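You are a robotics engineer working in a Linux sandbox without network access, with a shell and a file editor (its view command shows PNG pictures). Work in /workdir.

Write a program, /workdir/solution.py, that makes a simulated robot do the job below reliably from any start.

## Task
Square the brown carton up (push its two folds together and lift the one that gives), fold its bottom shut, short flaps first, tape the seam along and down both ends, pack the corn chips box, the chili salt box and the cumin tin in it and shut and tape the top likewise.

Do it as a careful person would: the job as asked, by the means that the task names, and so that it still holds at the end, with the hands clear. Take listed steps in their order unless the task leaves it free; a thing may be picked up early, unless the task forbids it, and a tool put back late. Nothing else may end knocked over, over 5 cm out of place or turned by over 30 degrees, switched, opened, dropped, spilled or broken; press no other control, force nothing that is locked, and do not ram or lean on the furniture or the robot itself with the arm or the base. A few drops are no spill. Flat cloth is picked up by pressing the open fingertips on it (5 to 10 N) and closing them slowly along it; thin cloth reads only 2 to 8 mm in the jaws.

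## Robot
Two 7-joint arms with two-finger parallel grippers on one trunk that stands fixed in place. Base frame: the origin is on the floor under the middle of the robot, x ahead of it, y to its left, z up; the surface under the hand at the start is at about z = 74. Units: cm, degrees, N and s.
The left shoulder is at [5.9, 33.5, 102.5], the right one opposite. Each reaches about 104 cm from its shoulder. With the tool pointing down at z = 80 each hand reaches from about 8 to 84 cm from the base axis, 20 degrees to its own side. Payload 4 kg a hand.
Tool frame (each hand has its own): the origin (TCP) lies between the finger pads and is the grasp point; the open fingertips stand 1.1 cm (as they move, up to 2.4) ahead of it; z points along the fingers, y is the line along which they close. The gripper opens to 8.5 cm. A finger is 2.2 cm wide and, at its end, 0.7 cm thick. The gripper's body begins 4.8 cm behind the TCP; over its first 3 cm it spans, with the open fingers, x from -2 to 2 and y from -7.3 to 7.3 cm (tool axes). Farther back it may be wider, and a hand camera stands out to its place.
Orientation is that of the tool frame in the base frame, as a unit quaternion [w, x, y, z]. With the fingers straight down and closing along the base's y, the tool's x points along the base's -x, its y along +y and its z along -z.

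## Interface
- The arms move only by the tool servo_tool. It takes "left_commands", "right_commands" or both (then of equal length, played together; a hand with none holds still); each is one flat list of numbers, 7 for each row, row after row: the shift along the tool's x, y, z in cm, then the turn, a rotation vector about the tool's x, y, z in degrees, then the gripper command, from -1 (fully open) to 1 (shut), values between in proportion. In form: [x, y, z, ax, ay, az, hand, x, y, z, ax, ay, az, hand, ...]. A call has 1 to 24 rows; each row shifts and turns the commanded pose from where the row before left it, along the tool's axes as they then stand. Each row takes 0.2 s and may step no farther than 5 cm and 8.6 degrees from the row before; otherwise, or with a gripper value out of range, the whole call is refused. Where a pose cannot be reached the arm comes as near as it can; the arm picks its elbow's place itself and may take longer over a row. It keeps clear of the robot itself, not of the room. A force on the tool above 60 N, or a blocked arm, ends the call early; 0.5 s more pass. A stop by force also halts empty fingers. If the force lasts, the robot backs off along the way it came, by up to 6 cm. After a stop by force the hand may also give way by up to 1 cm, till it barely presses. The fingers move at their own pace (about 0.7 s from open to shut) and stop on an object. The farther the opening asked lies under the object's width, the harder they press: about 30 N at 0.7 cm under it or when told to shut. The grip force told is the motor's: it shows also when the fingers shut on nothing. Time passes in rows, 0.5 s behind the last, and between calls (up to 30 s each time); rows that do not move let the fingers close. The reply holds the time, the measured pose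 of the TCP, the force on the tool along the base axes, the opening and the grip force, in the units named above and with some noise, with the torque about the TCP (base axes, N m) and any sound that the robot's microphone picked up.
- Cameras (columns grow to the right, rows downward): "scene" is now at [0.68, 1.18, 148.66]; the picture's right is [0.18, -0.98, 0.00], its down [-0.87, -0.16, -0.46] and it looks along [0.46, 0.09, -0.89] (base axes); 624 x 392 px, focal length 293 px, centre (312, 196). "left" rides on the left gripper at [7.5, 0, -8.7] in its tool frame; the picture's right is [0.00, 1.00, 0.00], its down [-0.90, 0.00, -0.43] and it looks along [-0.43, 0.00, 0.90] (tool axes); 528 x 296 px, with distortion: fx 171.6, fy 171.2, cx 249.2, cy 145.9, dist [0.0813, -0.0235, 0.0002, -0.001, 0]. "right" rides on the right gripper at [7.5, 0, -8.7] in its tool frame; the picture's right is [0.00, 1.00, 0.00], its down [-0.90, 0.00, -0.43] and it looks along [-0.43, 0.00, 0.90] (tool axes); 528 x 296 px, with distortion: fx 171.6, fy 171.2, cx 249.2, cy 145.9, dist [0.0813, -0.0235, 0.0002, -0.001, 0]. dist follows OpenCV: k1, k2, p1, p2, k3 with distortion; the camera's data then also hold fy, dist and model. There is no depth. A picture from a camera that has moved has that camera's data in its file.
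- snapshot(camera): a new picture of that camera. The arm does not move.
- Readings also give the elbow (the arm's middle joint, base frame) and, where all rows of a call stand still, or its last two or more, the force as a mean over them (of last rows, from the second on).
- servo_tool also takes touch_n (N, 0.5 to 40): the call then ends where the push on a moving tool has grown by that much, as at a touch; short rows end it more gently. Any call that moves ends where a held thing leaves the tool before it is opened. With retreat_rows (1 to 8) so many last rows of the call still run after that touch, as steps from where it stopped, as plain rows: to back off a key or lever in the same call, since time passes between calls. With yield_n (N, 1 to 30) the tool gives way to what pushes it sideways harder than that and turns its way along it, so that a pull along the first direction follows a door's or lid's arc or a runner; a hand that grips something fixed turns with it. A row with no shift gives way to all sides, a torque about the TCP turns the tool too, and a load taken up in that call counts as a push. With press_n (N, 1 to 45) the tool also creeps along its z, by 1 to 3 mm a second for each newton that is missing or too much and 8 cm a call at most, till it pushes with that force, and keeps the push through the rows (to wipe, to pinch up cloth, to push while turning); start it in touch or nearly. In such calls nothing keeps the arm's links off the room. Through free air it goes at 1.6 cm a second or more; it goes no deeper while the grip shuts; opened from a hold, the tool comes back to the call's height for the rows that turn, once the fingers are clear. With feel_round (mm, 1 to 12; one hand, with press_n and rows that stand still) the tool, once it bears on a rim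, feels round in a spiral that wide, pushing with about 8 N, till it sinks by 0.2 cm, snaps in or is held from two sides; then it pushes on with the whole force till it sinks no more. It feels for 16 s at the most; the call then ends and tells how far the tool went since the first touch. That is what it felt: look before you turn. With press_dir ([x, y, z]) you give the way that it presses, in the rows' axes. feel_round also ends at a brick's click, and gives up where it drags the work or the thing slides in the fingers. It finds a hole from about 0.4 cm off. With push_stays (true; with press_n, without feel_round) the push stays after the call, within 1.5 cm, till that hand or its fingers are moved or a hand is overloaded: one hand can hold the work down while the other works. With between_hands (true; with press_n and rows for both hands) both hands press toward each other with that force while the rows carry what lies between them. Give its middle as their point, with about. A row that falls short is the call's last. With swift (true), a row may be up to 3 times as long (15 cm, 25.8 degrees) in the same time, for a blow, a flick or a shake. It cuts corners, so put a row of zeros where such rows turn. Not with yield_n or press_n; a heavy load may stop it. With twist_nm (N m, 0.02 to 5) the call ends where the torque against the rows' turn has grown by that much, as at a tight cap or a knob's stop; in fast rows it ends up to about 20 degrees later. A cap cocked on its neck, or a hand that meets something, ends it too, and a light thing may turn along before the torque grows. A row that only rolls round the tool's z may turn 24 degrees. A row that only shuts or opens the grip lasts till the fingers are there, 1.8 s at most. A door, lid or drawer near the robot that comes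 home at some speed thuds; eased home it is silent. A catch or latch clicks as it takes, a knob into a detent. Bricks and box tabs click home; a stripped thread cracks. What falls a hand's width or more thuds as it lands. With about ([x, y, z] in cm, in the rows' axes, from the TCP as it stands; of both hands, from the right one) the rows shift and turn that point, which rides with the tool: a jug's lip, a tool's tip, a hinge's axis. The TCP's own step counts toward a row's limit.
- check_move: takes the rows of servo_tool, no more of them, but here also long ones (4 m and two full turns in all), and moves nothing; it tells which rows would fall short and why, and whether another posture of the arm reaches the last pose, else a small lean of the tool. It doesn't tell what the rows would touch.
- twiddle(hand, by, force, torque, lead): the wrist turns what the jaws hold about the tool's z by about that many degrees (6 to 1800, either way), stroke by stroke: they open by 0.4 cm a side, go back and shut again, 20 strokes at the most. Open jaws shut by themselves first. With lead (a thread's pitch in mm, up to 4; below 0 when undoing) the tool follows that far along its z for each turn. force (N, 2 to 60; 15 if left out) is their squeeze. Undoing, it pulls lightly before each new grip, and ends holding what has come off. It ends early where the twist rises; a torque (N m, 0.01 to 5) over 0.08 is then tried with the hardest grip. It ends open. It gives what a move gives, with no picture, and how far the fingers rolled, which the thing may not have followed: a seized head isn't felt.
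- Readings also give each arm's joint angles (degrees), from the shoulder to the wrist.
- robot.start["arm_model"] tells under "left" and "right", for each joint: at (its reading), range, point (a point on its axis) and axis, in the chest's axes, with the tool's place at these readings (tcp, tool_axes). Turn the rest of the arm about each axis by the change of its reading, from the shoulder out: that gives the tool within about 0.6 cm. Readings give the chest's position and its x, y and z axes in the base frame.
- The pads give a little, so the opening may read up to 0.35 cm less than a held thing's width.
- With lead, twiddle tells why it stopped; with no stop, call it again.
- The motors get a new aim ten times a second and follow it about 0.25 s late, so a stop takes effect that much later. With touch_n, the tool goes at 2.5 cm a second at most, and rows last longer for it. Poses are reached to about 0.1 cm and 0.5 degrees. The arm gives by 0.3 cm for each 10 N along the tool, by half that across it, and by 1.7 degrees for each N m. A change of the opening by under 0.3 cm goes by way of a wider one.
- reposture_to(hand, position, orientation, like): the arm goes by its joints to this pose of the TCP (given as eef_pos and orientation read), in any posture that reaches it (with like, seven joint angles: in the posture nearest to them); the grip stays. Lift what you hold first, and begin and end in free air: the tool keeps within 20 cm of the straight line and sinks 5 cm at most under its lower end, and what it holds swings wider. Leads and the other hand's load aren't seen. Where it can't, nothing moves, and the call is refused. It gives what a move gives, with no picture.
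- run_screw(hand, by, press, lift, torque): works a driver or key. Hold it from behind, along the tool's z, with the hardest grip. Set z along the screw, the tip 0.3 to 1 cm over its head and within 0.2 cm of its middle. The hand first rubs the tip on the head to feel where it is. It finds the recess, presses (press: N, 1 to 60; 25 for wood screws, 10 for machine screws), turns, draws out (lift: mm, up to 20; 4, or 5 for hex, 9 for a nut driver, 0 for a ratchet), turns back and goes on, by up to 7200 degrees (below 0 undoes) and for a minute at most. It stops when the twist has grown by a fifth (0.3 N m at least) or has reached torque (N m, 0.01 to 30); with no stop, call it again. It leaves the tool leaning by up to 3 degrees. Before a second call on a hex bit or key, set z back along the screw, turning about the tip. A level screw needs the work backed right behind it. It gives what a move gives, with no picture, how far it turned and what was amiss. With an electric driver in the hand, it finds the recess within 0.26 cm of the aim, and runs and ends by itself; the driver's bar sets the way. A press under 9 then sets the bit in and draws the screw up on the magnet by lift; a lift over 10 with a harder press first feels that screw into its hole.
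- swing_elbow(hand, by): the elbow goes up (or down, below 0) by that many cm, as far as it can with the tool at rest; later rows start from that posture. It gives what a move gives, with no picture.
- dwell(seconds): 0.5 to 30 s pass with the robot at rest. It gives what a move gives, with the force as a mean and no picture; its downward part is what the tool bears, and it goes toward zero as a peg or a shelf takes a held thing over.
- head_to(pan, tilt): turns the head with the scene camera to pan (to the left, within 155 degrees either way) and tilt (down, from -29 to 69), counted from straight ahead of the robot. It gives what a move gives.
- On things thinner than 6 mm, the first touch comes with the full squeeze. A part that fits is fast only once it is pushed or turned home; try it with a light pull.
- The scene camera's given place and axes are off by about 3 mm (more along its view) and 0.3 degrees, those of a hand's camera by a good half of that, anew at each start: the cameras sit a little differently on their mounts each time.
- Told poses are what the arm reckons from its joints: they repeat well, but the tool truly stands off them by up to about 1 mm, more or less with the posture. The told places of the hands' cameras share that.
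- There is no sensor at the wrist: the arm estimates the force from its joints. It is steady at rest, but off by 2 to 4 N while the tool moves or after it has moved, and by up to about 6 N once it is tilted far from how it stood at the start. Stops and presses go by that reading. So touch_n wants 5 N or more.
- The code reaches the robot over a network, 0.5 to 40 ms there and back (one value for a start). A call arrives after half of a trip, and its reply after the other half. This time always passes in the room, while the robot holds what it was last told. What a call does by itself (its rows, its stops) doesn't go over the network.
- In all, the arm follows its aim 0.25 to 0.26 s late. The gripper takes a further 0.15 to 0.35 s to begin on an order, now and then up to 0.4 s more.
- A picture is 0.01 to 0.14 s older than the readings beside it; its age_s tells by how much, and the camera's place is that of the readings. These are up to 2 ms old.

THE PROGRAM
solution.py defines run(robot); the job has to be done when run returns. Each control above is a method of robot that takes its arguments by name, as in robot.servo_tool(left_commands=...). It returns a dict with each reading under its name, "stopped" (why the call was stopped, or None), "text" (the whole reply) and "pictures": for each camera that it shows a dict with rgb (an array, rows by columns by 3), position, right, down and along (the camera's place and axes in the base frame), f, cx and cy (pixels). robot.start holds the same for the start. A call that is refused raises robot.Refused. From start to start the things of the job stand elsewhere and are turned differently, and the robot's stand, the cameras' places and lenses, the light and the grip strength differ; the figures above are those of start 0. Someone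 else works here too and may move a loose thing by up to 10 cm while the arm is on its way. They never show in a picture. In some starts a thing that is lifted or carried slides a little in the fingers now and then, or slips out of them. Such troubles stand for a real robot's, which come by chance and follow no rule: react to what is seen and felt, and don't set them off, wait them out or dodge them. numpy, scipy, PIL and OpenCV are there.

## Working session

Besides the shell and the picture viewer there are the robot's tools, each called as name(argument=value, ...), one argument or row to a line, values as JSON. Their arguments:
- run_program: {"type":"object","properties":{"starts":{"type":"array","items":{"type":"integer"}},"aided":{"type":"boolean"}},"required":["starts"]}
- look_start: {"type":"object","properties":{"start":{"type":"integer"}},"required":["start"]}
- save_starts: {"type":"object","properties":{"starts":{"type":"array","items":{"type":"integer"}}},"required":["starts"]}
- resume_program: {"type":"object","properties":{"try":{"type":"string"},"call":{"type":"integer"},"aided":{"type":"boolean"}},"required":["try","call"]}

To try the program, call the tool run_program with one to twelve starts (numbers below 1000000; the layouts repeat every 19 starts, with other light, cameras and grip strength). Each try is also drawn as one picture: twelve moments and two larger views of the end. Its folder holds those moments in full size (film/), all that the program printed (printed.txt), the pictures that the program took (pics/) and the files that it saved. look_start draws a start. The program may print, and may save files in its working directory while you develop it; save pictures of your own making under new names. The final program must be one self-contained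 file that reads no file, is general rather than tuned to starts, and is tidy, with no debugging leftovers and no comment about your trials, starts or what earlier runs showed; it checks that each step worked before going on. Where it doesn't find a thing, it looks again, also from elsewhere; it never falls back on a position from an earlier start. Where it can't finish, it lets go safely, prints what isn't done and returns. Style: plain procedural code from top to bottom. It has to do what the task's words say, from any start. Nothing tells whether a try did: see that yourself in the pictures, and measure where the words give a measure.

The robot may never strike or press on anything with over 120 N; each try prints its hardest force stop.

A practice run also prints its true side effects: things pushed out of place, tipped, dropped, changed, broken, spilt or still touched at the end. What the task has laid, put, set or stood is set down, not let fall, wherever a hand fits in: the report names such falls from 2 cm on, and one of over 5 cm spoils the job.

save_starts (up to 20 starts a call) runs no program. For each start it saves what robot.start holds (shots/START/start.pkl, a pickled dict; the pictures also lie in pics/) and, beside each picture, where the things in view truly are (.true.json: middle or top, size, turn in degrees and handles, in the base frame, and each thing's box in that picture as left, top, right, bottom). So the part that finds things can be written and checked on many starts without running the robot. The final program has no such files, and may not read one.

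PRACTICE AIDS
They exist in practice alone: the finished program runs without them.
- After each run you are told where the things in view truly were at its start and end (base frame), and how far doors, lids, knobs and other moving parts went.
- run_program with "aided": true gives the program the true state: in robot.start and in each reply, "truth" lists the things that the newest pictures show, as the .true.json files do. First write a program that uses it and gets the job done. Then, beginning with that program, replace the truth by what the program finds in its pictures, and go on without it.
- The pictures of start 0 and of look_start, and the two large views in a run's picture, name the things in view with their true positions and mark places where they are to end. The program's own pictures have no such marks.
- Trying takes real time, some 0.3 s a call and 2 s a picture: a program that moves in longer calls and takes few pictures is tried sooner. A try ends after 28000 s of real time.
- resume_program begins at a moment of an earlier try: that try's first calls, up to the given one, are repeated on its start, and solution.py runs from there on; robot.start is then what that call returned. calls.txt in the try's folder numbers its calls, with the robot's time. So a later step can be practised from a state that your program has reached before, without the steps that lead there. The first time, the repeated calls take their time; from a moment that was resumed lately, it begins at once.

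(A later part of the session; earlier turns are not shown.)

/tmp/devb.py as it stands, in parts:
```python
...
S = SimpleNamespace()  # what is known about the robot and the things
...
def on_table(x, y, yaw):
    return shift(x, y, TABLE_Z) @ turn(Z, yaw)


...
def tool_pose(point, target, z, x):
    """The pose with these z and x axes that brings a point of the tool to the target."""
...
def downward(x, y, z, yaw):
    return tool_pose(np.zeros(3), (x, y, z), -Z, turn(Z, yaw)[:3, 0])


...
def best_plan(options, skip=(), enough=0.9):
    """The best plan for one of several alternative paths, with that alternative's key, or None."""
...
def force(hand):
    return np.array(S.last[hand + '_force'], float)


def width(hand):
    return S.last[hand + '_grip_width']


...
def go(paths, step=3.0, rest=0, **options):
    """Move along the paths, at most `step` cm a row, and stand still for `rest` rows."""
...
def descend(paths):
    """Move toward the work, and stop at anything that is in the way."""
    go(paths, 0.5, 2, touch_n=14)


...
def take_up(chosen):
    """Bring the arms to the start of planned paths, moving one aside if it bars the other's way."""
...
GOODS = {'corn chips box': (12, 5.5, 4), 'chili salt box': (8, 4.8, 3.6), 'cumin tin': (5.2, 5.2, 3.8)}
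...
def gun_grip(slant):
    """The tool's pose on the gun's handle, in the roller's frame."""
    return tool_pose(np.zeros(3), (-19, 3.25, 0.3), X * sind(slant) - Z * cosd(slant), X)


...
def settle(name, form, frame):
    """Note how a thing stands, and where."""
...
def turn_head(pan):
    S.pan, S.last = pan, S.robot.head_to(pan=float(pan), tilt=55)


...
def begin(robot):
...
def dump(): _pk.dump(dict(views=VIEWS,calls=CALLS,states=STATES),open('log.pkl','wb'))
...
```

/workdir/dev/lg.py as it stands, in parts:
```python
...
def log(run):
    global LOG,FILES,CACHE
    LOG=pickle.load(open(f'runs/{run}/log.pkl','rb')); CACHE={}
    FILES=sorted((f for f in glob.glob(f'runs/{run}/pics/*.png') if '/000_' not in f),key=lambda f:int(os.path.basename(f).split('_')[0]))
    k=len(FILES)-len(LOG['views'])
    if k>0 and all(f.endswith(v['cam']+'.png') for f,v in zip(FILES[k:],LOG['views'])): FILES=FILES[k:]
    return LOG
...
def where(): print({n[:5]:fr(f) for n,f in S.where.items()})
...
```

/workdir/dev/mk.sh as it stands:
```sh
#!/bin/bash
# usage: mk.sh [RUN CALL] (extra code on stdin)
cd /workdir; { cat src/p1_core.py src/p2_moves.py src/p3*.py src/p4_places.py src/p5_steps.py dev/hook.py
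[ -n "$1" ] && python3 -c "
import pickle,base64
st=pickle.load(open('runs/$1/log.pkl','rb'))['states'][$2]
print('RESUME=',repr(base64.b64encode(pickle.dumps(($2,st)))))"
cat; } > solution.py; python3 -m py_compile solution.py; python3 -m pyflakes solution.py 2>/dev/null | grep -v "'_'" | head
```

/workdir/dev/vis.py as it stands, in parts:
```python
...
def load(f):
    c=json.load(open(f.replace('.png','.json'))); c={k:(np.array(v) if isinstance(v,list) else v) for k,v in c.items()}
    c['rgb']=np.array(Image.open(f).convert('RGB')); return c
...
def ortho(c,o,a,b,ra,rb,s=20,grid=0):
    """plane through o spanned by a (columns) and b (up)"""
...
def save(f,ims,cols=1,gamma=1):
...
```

View /workdir/view/a.png

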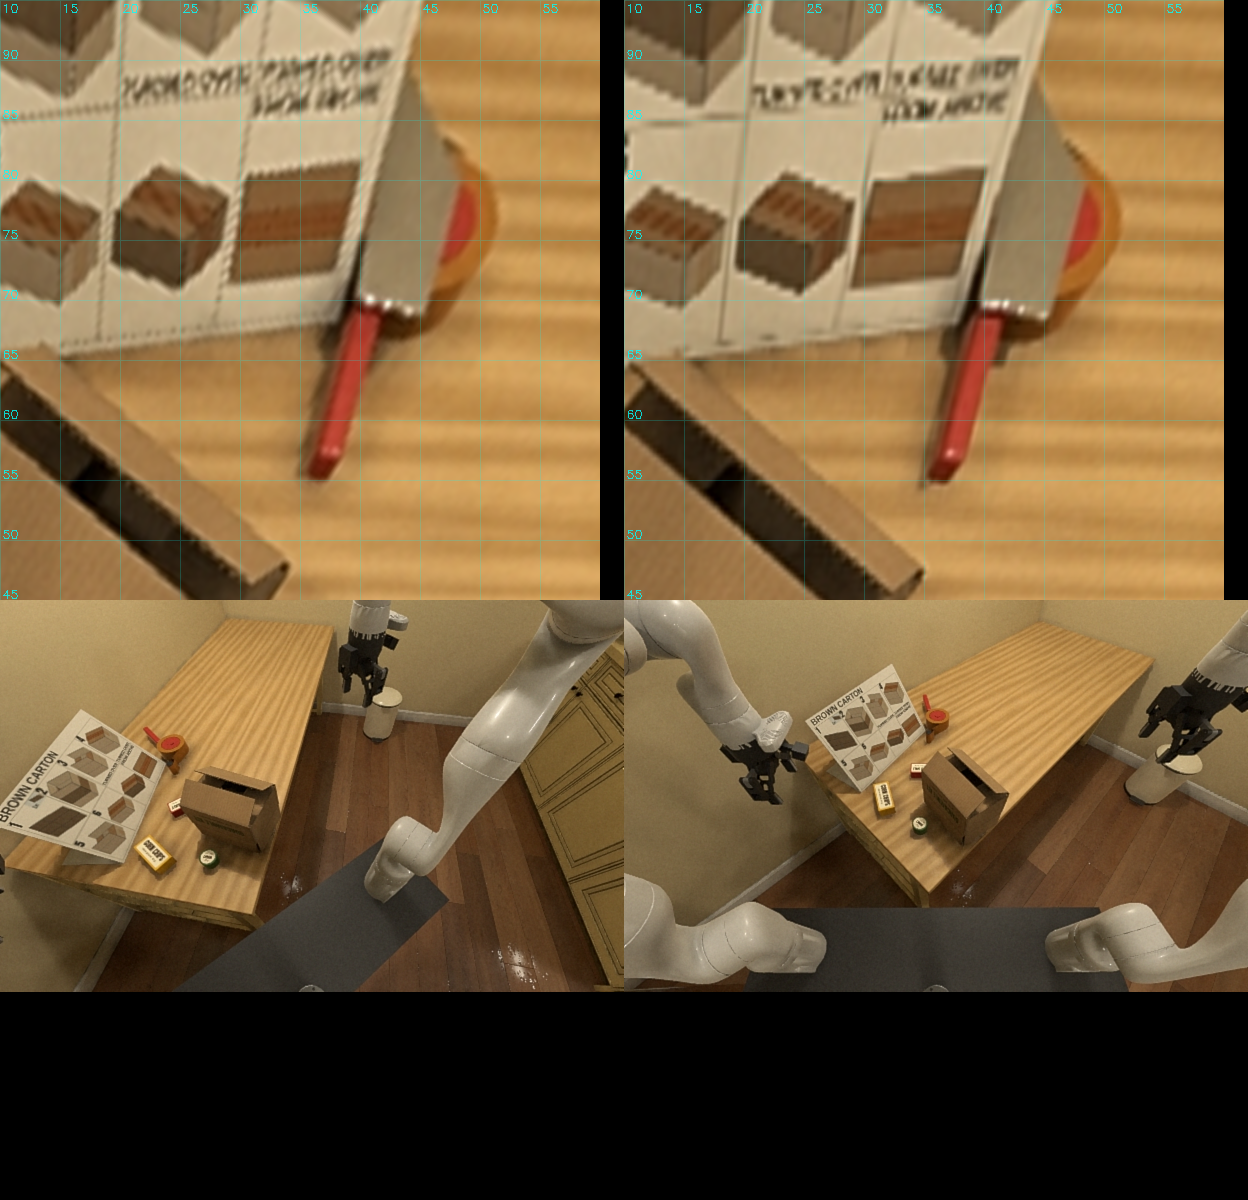

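save_starts(
  starts=[112],
)

```text
shots/112: start.pkl, pics/000_scene.true.json, pics/000_right.true.json, pics/000_left.true.json
```

```bash
cd /workdir; python3 - <<'E'
import pickle
L=pickle.load(open('runs/067_start48/log.pkl','rb')); print(sorted(L['states']))
s=L['states'][-318]; print({k:(v if k in('stance','flaps','pan','held','size','shape') else '') for k,v in s.items()})
import numpy as np
for n,f in s['where'].items(): print(n,f[:2,3].round(1),np.degrees(np.arctan2(f[1,0],f[0,0])).round())
E
cat dev/off.py | sed -n '/def why/,/^NAMES/p'
```

```text
[-348, -342, -336, -330, -324, -318, -302, -35, 0, 12, 103, 149, 239, 274, 330, 348]
{'last': '', 'pan': 0, 'usual': '', 'arm': '', 'goal': '', 'held': {'left': None, 'right': None}, 'load': '', 'where': '', 'shape': {'tape gun': [((-1.9, -4.5, 0), (8.9, 6.3, 5.8)), ((8, -6.3, 0), (15.4, 1, 5.8)), ((-15.4, -3, 0), (0, -0.6, 4.5))], 'leaflet': [((-21, -9.7, 0), (21, 9.7, 9)), ((-21, -5.199999999999999, 0), (21, 9.7, 18)), ((-21, -0.6999999999999993, 0), (21, 9.7, 27))], 'carton': [((-11.4, -7.9, 0), (11.4, 7.9, 25.3))], 'corn chips box': [((-6.0, -2.75, 0), (6.0, 2.75, 4))], 'chili salt box': [((-4.0, -2.4, 0), (4.0, 2.4, 3.6))], 'cumin tin': [((-2.6, -2.6, 0), (2.6, 2.6, 3.8))]}, 'size': {'corn chips box': (12, 5.5, 4), 'chili salt box': (8, 4.8, 3.6), 'cumin tin': (5.2, 5.2, 3.8)}, 'table': '', 'home': '', 'stance': 'bottom', 'hoped': '', 'heard': '', 'flaps': {('bottom', 0, 0): 100, ('bottom', 0, 180): 92, ('bottom', 1, 0): 56, ('bottom', 1, 180): 56, ('top', 0, 0): 0, ('top', 0, 180): 0, ('top', 1, 0): 0, ('top', 1, 180): 0}, 'taped': '', 'packed': '', 'handled': '', 'head_errors': '', 'random': '', 'slant': '', 'grip': ''}
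leaflet [78.9 24.2] -33.0
carton [48.4 -8.5] -144.0
corn chips box [52.6 18.5] 18.0
cumin tin [41.6  5.2] 0.0
chili salt box [65.8  5.7] 93.0
tape gun [98.5 -0.1] -168.0
def why(paths,skip=()):
    out=[]
    for h,path in subdivide(paths,3,7).items():
        q=postures(h,path[0][0]); 
        if not len(q): out.append(h[0]+':nostart'); continue
        tr=[q]; er=[]
        for p,_ in path[1:]:
            q,e=step_toward(h,step_toward(h,q,p)[0],p); tr.append(q); er.append(e)
        tr=np.array(tr); er=np.max(er,0); a=S.arm[h]; M=np.minimum(tr-a.low,a.high-tr); m=M.min((0,2))
        b,r=arm_balls(h,tr,[j for _,j in path]); R=free_room(b,r,skip); room=R.min(0)
        i=np.argmax(np.minimum(m/5,room)-10*er); t,j=np.unravel_index(M[:,i].argmin(),M[:,i].shape)
        k=R[:,i].argmin(); B=b[k,i]; parts={'table':B[:,2]-r-TABLE_Z+.6,'box':box_gap(B[:,None],r[:,None],skip),'self':np.array([[99]*9+[ball_gap(B[:6],r[:6],B[[n]],r[[n]]) for n in range(9,len(r))]][0])}
        w=min(parts,key=lambda w:parts[w].min()); kb=f'{parts[w].argmin()}{w}'
        out.append(f'{h[0]}: m{m[i]:.0f} j{j+1}={tr[t,i,j]:.0f}@{t}/{len(tr)} room{room[i]:.1f}@{k} ball{kb} err{er[i]:.1f} step{np.abs(np.diff(tr[:,i],axis=0)).max():.0f}')
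    return ' | '.join(out)
NAMES={'carton':'brown carton','tape gun':'red tape gun','leaflet':'carton leaflet',**{n:n for n in GOODS}}
```

```bash
cd /workdir; cat > dev/state112.py <<'E'
exec(open('dev/lg.py').read())
st=pickle.load(open('shots/112/start.pkl','rb'))
begin(SimpleNamespace(start=st))
S.pan=0; S.stance='bottom'
S.flaps.update({('bottom',0,0):92,('bottom',0,180):92,('bottom',1,0):53,('bottom',1,180):53})
S.home=on_table(56.9,-50.1,-4)
settle('carton','bottom',on_table(39.95,-14.7,-131))
settle('leaflet',None,on_table(77.5,-18.3,-83))
for n,p in zip(GOODS,((32,12.5,-97),(44,12.9,-136),(53.3,7.6,0))): settle(n,GOODS[n],on_table(*p))
S.where['tape gun']=S.home
S.goal['right']=(S.goal['right'][0],7)
S.slant=40; S.grip=gun_grip(44)
s={k:({a:b for a,b in v.items() if a not in('pictures','truth','arm_model')} if k=='last' else v) for k,v in vars(S).items() if k!='robot'}
s['what']='tape the bottom'
pickle.dump(dict(states={208:s},views=[],calls=[]),open('runs/081_start112/log.pkl','wb'))
E
python3 dev/state112.py; dev/mk.sh 081_start112 208 <<'E'
def run(robot):
    begin(robot)
    del S.where['tape gun']
    for x,y,z,yaw in ((58,-46,100,0),(66,-52,100,0),(62,-48,96,30)):
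        chosen = best_plan({0: {'right': [(downward(x, y, z, yaw), 7)]}})
        if chosen:
            take_up(chosen); r=S.robot.snapshot(camera='right'); print([t for t in r['truth'] if 'gun' in t['name']])
    dump()
E
```

```text
(no output)
```

resume_program(
  try="081_start112",
  call=208,
  aided=true,
)

```text
start 112: the program ran to its end; ended at 434 s after 2 calls; force stops 0; side effects: none; picture: runs/083_start112/film.png
truly, at the start (base frame, cm): brown carton middle [35.5, -10.8, 74.2], turned -85.0 degrees; corn chips box middle [32.0, 12.5, 76.0], turned -97.0 degrees; brown carton inside top [31.1, -11.2, 81.8], turned -85.0 degrees; chili salt box middle [44.0, 12.9, 75.8], turned -136.0 degrees; cumin tin middle [53.3, 7.6, 75.9], turned 12.0 degrees; brown carton back top flap middle [45.6, -25.0, 75.1], turned to 0.0 degrees (shut 90.0, open 0.0); brown carton back wall middle [36.7, -25.7, 75.1], turned to 178.0 degrees (shut 90.0, open 0.0); brown carton front top flap middle [44.4, -10.1, 74.2], turned to 0.0 degrees (shut 90.0, open 0.0); brown carton left top flap middle [43.7, -6.6, 74.8], turned to 0.0 degrees (shut 90.0, open 0.0); carton leaflet middle [77.5, -18.3, 87.3], turned -83.0 degrees; brown carton left wall middle [35.3, -7.3, 74.8], turned to 2.0 degrees (shut 90.0, open 0.0); brown carton back bottom flap middle [27.9, -26.5, 75.1], turned to 0.0 degrees (shut 90.0, open 0.0); brown carton front bottom flap middle [26.7, -11.5, 74.2], turned to 0.0 degrees (shut 90.0, open 0.0); brown carton left bottom flap middle [26.8, -8.0, 74.8], turned to 0.0 degrees (shut 90.0, open 0.0); red tape gun middle [56.9, -50.1, 76.9], turned -4.0 degrees
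truly, at the end (base frame, cm): brown carton middle [34.3, -9.5, 86.6], turned -131.0 degrees; corn chips box middle [32.0, 12.5, 76.0], turned -97.0 degrees; brown carton inside top [40.1, -14.6, 91.1], turned -131.0 degrees; chili salt box middle [44.0, 12.9, 75.8], turned -136.0 degrees; cumin tin middle [53.3, 7.6, 75.9], turned 12.0 degrees; red tape gun middle [71.3, -43.1, 76.7], turned -14.0 degrees; brown carton back wall middle [45.6, -19.9, 86.6], turned to 91.4 degrees (shut 90.0, open 0.0); brown carton back bottom flap middle [43.3, -17.9, 94.0], turned to 53.3 degrees (shut 90.0, open 0.0); brown carton right bottom flap middle [35.1, -20.3, 91.1], turned to 92.7 degrees (shut 90.0, open 0.0); brown carton back top flap middle [45.6, -19.9, 77.8], turned to 0.7 degrees (shut 90.0, open 0.0); brown carton right wall middle [32.6, -23.1, 86.6], turned to 88.6 degrees (shut 90.0, open 0.0); carton leaflet middle [77.7, -17.5, 87.3], turned -83.0 degrees; brown carton left bottom flap middle [44.8, -9.1, 91.2], turned to 91.9 degrees (shut 90.0, open 0.0); brown carton right top flap middle [32.5, -23.1, 78.2], turned to 0.0 degrees (shut 90.0, open 0.0); brown carton front bottom flap middle [36.6, -11.5, 94.0], turned to 53.3 degrees (shut 90.0, open 0.0); brown carton left wall middle [47.4, -6.3, 86.6], turned to 88.6 degrees (shut 90.0, open 0.0)
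truly, parts that move: brown carton back top flap turns from 90 (shut) to 0 (open) degrees: 0 at the start, 0 to 1 on the way, 0.7 at the end; brown carton back wall turns from 90 (shut) to 0 (open) degrees: 178 at the start, 47.2 to 178 on the way, 91.4 at the end; brown carton front top flap turns from 90 (shut) to 0 (open) degrees: 0 at the start, 0 to 1.2 on the way, 1.2 at the end; brown carton left top flap turns from 90 (shut) to 0 (open) degrees: 0 at the start, 0 to 0 on the way, -0 at the end; brown carton left wall turns from 90 (shut) to 0 (open) degrees: 2 at the start, 2 to 132.8 on the way, 88.6 at the end; brown carton back bottom flap turns from 90 (shut) to 0 (open) degrees: 0 at the start, 0 to 90.5 on the way, 53.3 at the end; brown carton front bottom flap turns from 90 (shut) to 0 (open) degrees: 0 at the start, 0 to 90.4 on the way, 53.3 at the end; brown carton left bottom flap turns from 90 (shut) to 0 (open) degrees: 0 at the start, 0 to 151.5 on the way, 91.9 at the end
[{'name': 'red tape gun', 'centre': [71.3, -43.1, 76.7], 'size': [30.7, 12.5, 5.8], 'yaw': -14.0, 'tilt': 176, 'foot_top_z': [72.7, 80.8], 'handles': [[62.7, -39.2, 76.1]]}]
```

```bash
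cd /workdir; ls runs/083_start112/pics | grep png | sort -n | tail -3; python3 - <<'E'
import sys; sys.path.insert(0,'dev')
from vis import *
import glob,os
f=sorted(glob.glob('runs/083_start112/pics/*right.png'),key=lambda f:int(os.path.basename(f).split('_')[0]))[-1]
c=load(f); a=np.radians(-14); x=np.array([np.cos(a),np.sin(a),0]); y=np.array([-x[1],x[0],0]); print(c['position'])
s=load('runs/081_start112/pics/238_scene.png')
save('view/a.png',[cv2.resize(c['rgb'],None,fx=1.5,fy=1.5)]+[ortho(k,(71.3,-43.1,79.9),x,y,(-20,20),(-10,10),20,2) for k in (c,s)],2)
E
```

```text
244_right.png
[ 65.56 -46.   108.73]
```

View /workdir/view/a.png

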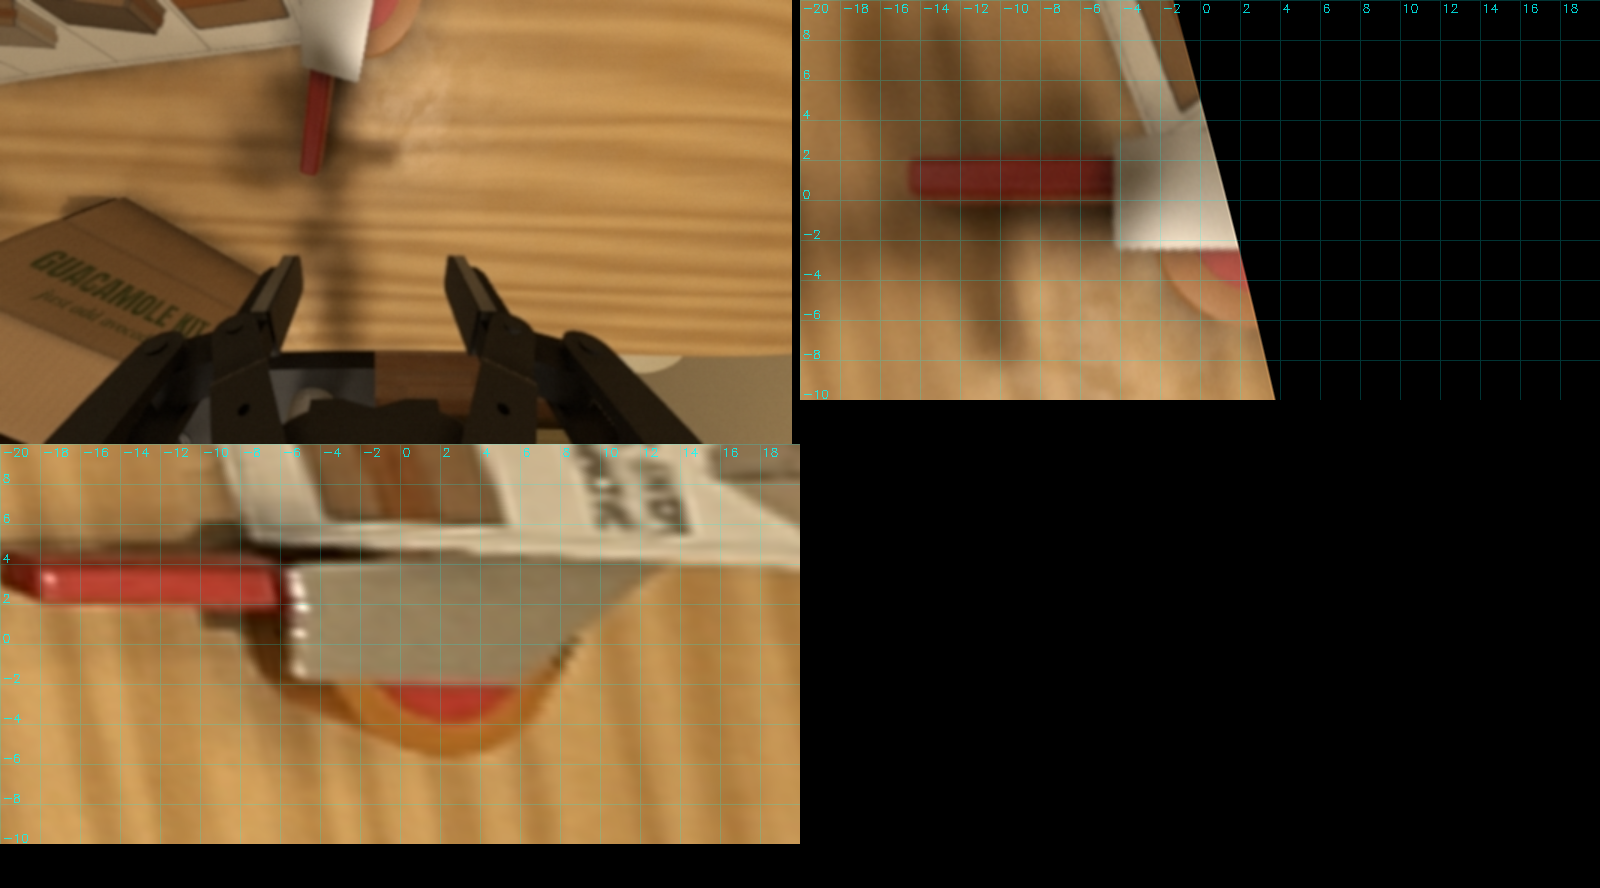

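```bash
cd /workdir; dev/mk.sh 081_start112 208 <<'E'
def tell(s):
    r=S.robot.snapshot(camera='scene'); t=[(t['centre'],t['yaw'],t.get('tilt'),t.get('handles')) for t in r['truth'] if 'gun' in t['name']]
    print(s,'w',width('right'),'g',S.last['right_gripper_force'],'F',force('right'),'T',S.last['right_torque'],t,S.heard); S.heard=[]
def run(robot):
    begin(robot)
    del S.where['tape gun']
    F=on_table(71.3,-43.1,-14)
    def at(h,j,c,x=-13): return F@tool_pose(np.zeros(3),(x,1.6,3.0+h),-Z,c*X),j
    chosen=best_plan({c:{'right':[at(9,5.5,c),at(0,5.5,c),at(32,0,c)]} for c in (1,-1)})
    c=chosen.key; print(c,chosen.mark); take_up(chosen); turn_head(-35)
    descend({'right':[at(0,5.5,c)]}); go({'right':[at(0,0,c)]},rest=6); tell('shut')
    for h in (3,8): go({'right':[at(h,0,c)]},1,3); tell(h)
    go({'right':[at(8,1.75,c)]},1,8); tell('light')
    for h in (16,22,26,29,32): go({'right':[at(h,1.75,c)]},1,3); tell(h)
    dump()
E
```

```text
(no output)
```

resume_program(
  try="081_start112",
  call=208,
  aided=true,
)

```text
start 112: the program ran to its end; ended at 470 s after 26 calls; force stops 0; side effects: tape gun is still touched; picture: runs/084_start112/film.png
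truly, at the start (base frame, cm): brown carton middle [35.5, -10.8, 74.2], turned -85.0 degrees; corn chips box middle [32.0, 12.5, 76.0], turned -97.0 degrees; brown carton inside top [31.1, -11.2, 81.8], turned -85.0 degrees; chili salt box middle [44.0, 12.9, 75.8], turned -136.0 degrees; cumin tin middle [53.3, 7.6, 75.9], turned 12.0 degrees; brown carton back top flap middle [45.6, -25.0, 75.1], turned to 0.0 degrees (shut 90.0, open 0.0); brown carton back wall middle [36.7, -25.7, 75.1], turned to 178.0 degrees (shut 90.0, open 0.0); brown carton front top flap middle [44.4, -10.1, 74.2], turned to 0.0 degrees (shut 90.0, open 0.0); brown carton left top flap middle [43.7, -6.6, 74.8], turned to 0.0 degrees (shut 90.0, open 0.0); carton leaflet middle [77.5, -18.3, 87.3], turned -83.0 degrees; brown carton left wall middle [35.3, -7.3, 74.8], turned to 2.0 degrees (shut 90.0, open 0.0); brown carton back bottom flap middle [27.9, -26.5, 75.1], turned to 0.0 degrees (shut 90.0, open 0.0); brown carton front bottom flap middle [26.7, -11.5, 74.2], turned to 0.0 degrees (shut 90.0, open 0.0); brown carton left bottom flap middle [26.8, -8.0, 74.8], turned to 0.0 degrees (shut 90.0, open 0.0); red tape gun middle [56.9, -50.1, 76.9], turned -4.0 degrees
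truly, at the end (base frame, cm): brown carton middle [34.3, -9.5, 86.6], turned -131.0 degrees; corn chips box middle [32.0, 12.5, 76.0], turned -97.0 degrees; chili salt box middle [44.0, 12.9, 75.8], turned -136.0 degrees; cumin tin middle [53.3, 7.6, 75.9], turned 12.0 degrees; red tape gun middle [62.2, -40.9, 94.0], turned -12.0 degrees; brown carton back bottom flap middle [43.3, -17.9, 94.0], turned to 53.3 degrees (shut 90.0, open 0.0); brown carton back wall middle [45.6, -19.9, 86.6], turned to 91.4 degrees (shut 90.0, open 0.0); brown carton right bottom flap middle [35.1, -20.3, 91.1], turned to 92.7 degrees (shut 90.0, open 0.0); brown carton left bottom flap middle [44.8, -9.1, 91.2], turned to 91.9 degrees (shut 90.0, open 0.0); carton leaflet middle [72.4, -15.3, 87.3], turned -97.0 degrees; brown carton right wall middle [32.6, -23.1, 86.6], turned to 88.6 degrees (shut 90.0, open 0.0); brown carton front bottom flap middle [36.6, -11.5, 94.0], turned to 53.3 degrees (shut 90.0, open 0.0); brown carton back top flap middle [45.6, -19.9, 77.8], turned to 0.7 degrees (shut 90.0, open 0.0); brown carton right top flap middle [32.5, -23.1, 78.2], turned to 0.0 degrees (shut 90.0, open 0.0)
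truly, parts that move: brown carton back top flap turns from 90 (shut) to 0 (open) degrees: 0 at the start, 0 to 0.7 on the way, 0.7 at the end; brown carton back wall turns from 90 (shut) to 0 (open) degrees: 178 at the start, 91.4 to 178 on the way, 91.4 at the end; brown carton front top flap turns from 90 (shut) to 0 (open) degrees: 0 at the start, 0 to 1.2 on the way, 1.2 at the end; brown carton left top flap turns from 90 (shut) to 0 (open) degrees: 0 at the start, 0 to 0 on the way, 0 at the end; brown carton left wall turns from 90 (shut) to 0 (open) degrees: 2 at the start, 2 to 2 on the way, 2 at the end; brown carton back bottom flap turns from 90 (shut) to 0 (open) degrees: 0 at the start, 0 to 53.3 on the way, 53.3 at the end; brown carton front bottom flap turns from 90 (shut) to 0 (open) degrees: 0 at the start, 0 to 53.3 on the way, 53.3 at the end; brown carton left bottom flap turns from 90 (shut) to 0 (open) degrees: 0 at the start, 0 to 91.9 on the way, 91.9 at the end
-1 1.0
shut w 2.21 g 20.5 F [-1.6 -1.   1.3] T [0.37, -0.15, -0.05] [([71.3, -43.2, 76.7], -14.0, 176, [[62.7, -39.2, 76.2]])] []
3 w 2.21 g 20.6 F [-1.4 -1.5 -2.6] T [0.61, 0.22, 0.0] [([71.4, -43.2, 77.7], -14.0, 175, [[62.8, -39.3, 78.5]])] []
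8 w 2.21 g 20.4 F [-0.9 -1.8 -1.8] T [0.63, -0.06, 0.01] [([71.2, -43.1, 80.3], -14.0, 165, [[62.9, -39.2, 82.8]])] []
light w 2.21 g 12.1 F [-1.8 -1.8 -1.7] T [0.57, -0.3, 0.0] [([71.2, -43.1, 80.3], -14.0, 165, [[62.9, -39.2, 82.8]])] []
16 w 2.21 g 12.3 F [-1.6 -1.1 -2.2] T [0.48, -0.33, 0.12] [([69.8, -42.7, 84.3], -14.0, 146, [[62.7, -39.2, 89.5]])] []
22 w 2.21 g 12.1 F [-1.5 -1.8 -1. ] T [0.21, -0.19, -0.26] [([67.3, -42.4, 87.2], -15.0, 129, [[62.1, -39.2, 94.5]])] []
   ! leaflet moved [-2.1  0.9  0. ] #229
26 w 2.21 g 12.3 F [-2.3 -2.3 -3. ] T [0.54, -0.43, -0.04] [([64.6, -41.4, 89.0], -13.0, 113, [[61.4, -38.9, 97.6]])] []
   ! leaflet moved [-2.3  1.   0. ] #231
29 w 2.21 g 12.2 F [-1.4 -0.9 -4.7] T [0.29, -0.17, 0.05] [([62.6, -40.9, 91.1], -12.0, 104, [[60.9, -38.8, 100.2]])] []
   ! leaflet moved [-0.9  0.3  0. ] #233
32 w 2.21 g 12.1 F [-1.2 -1.3 -4.9] T [0.31, -0.17, 0.04] [([62.2, -40.9, 94.0], -12.0, 102, [[60.7, -38.8, 103.1]])] []
```

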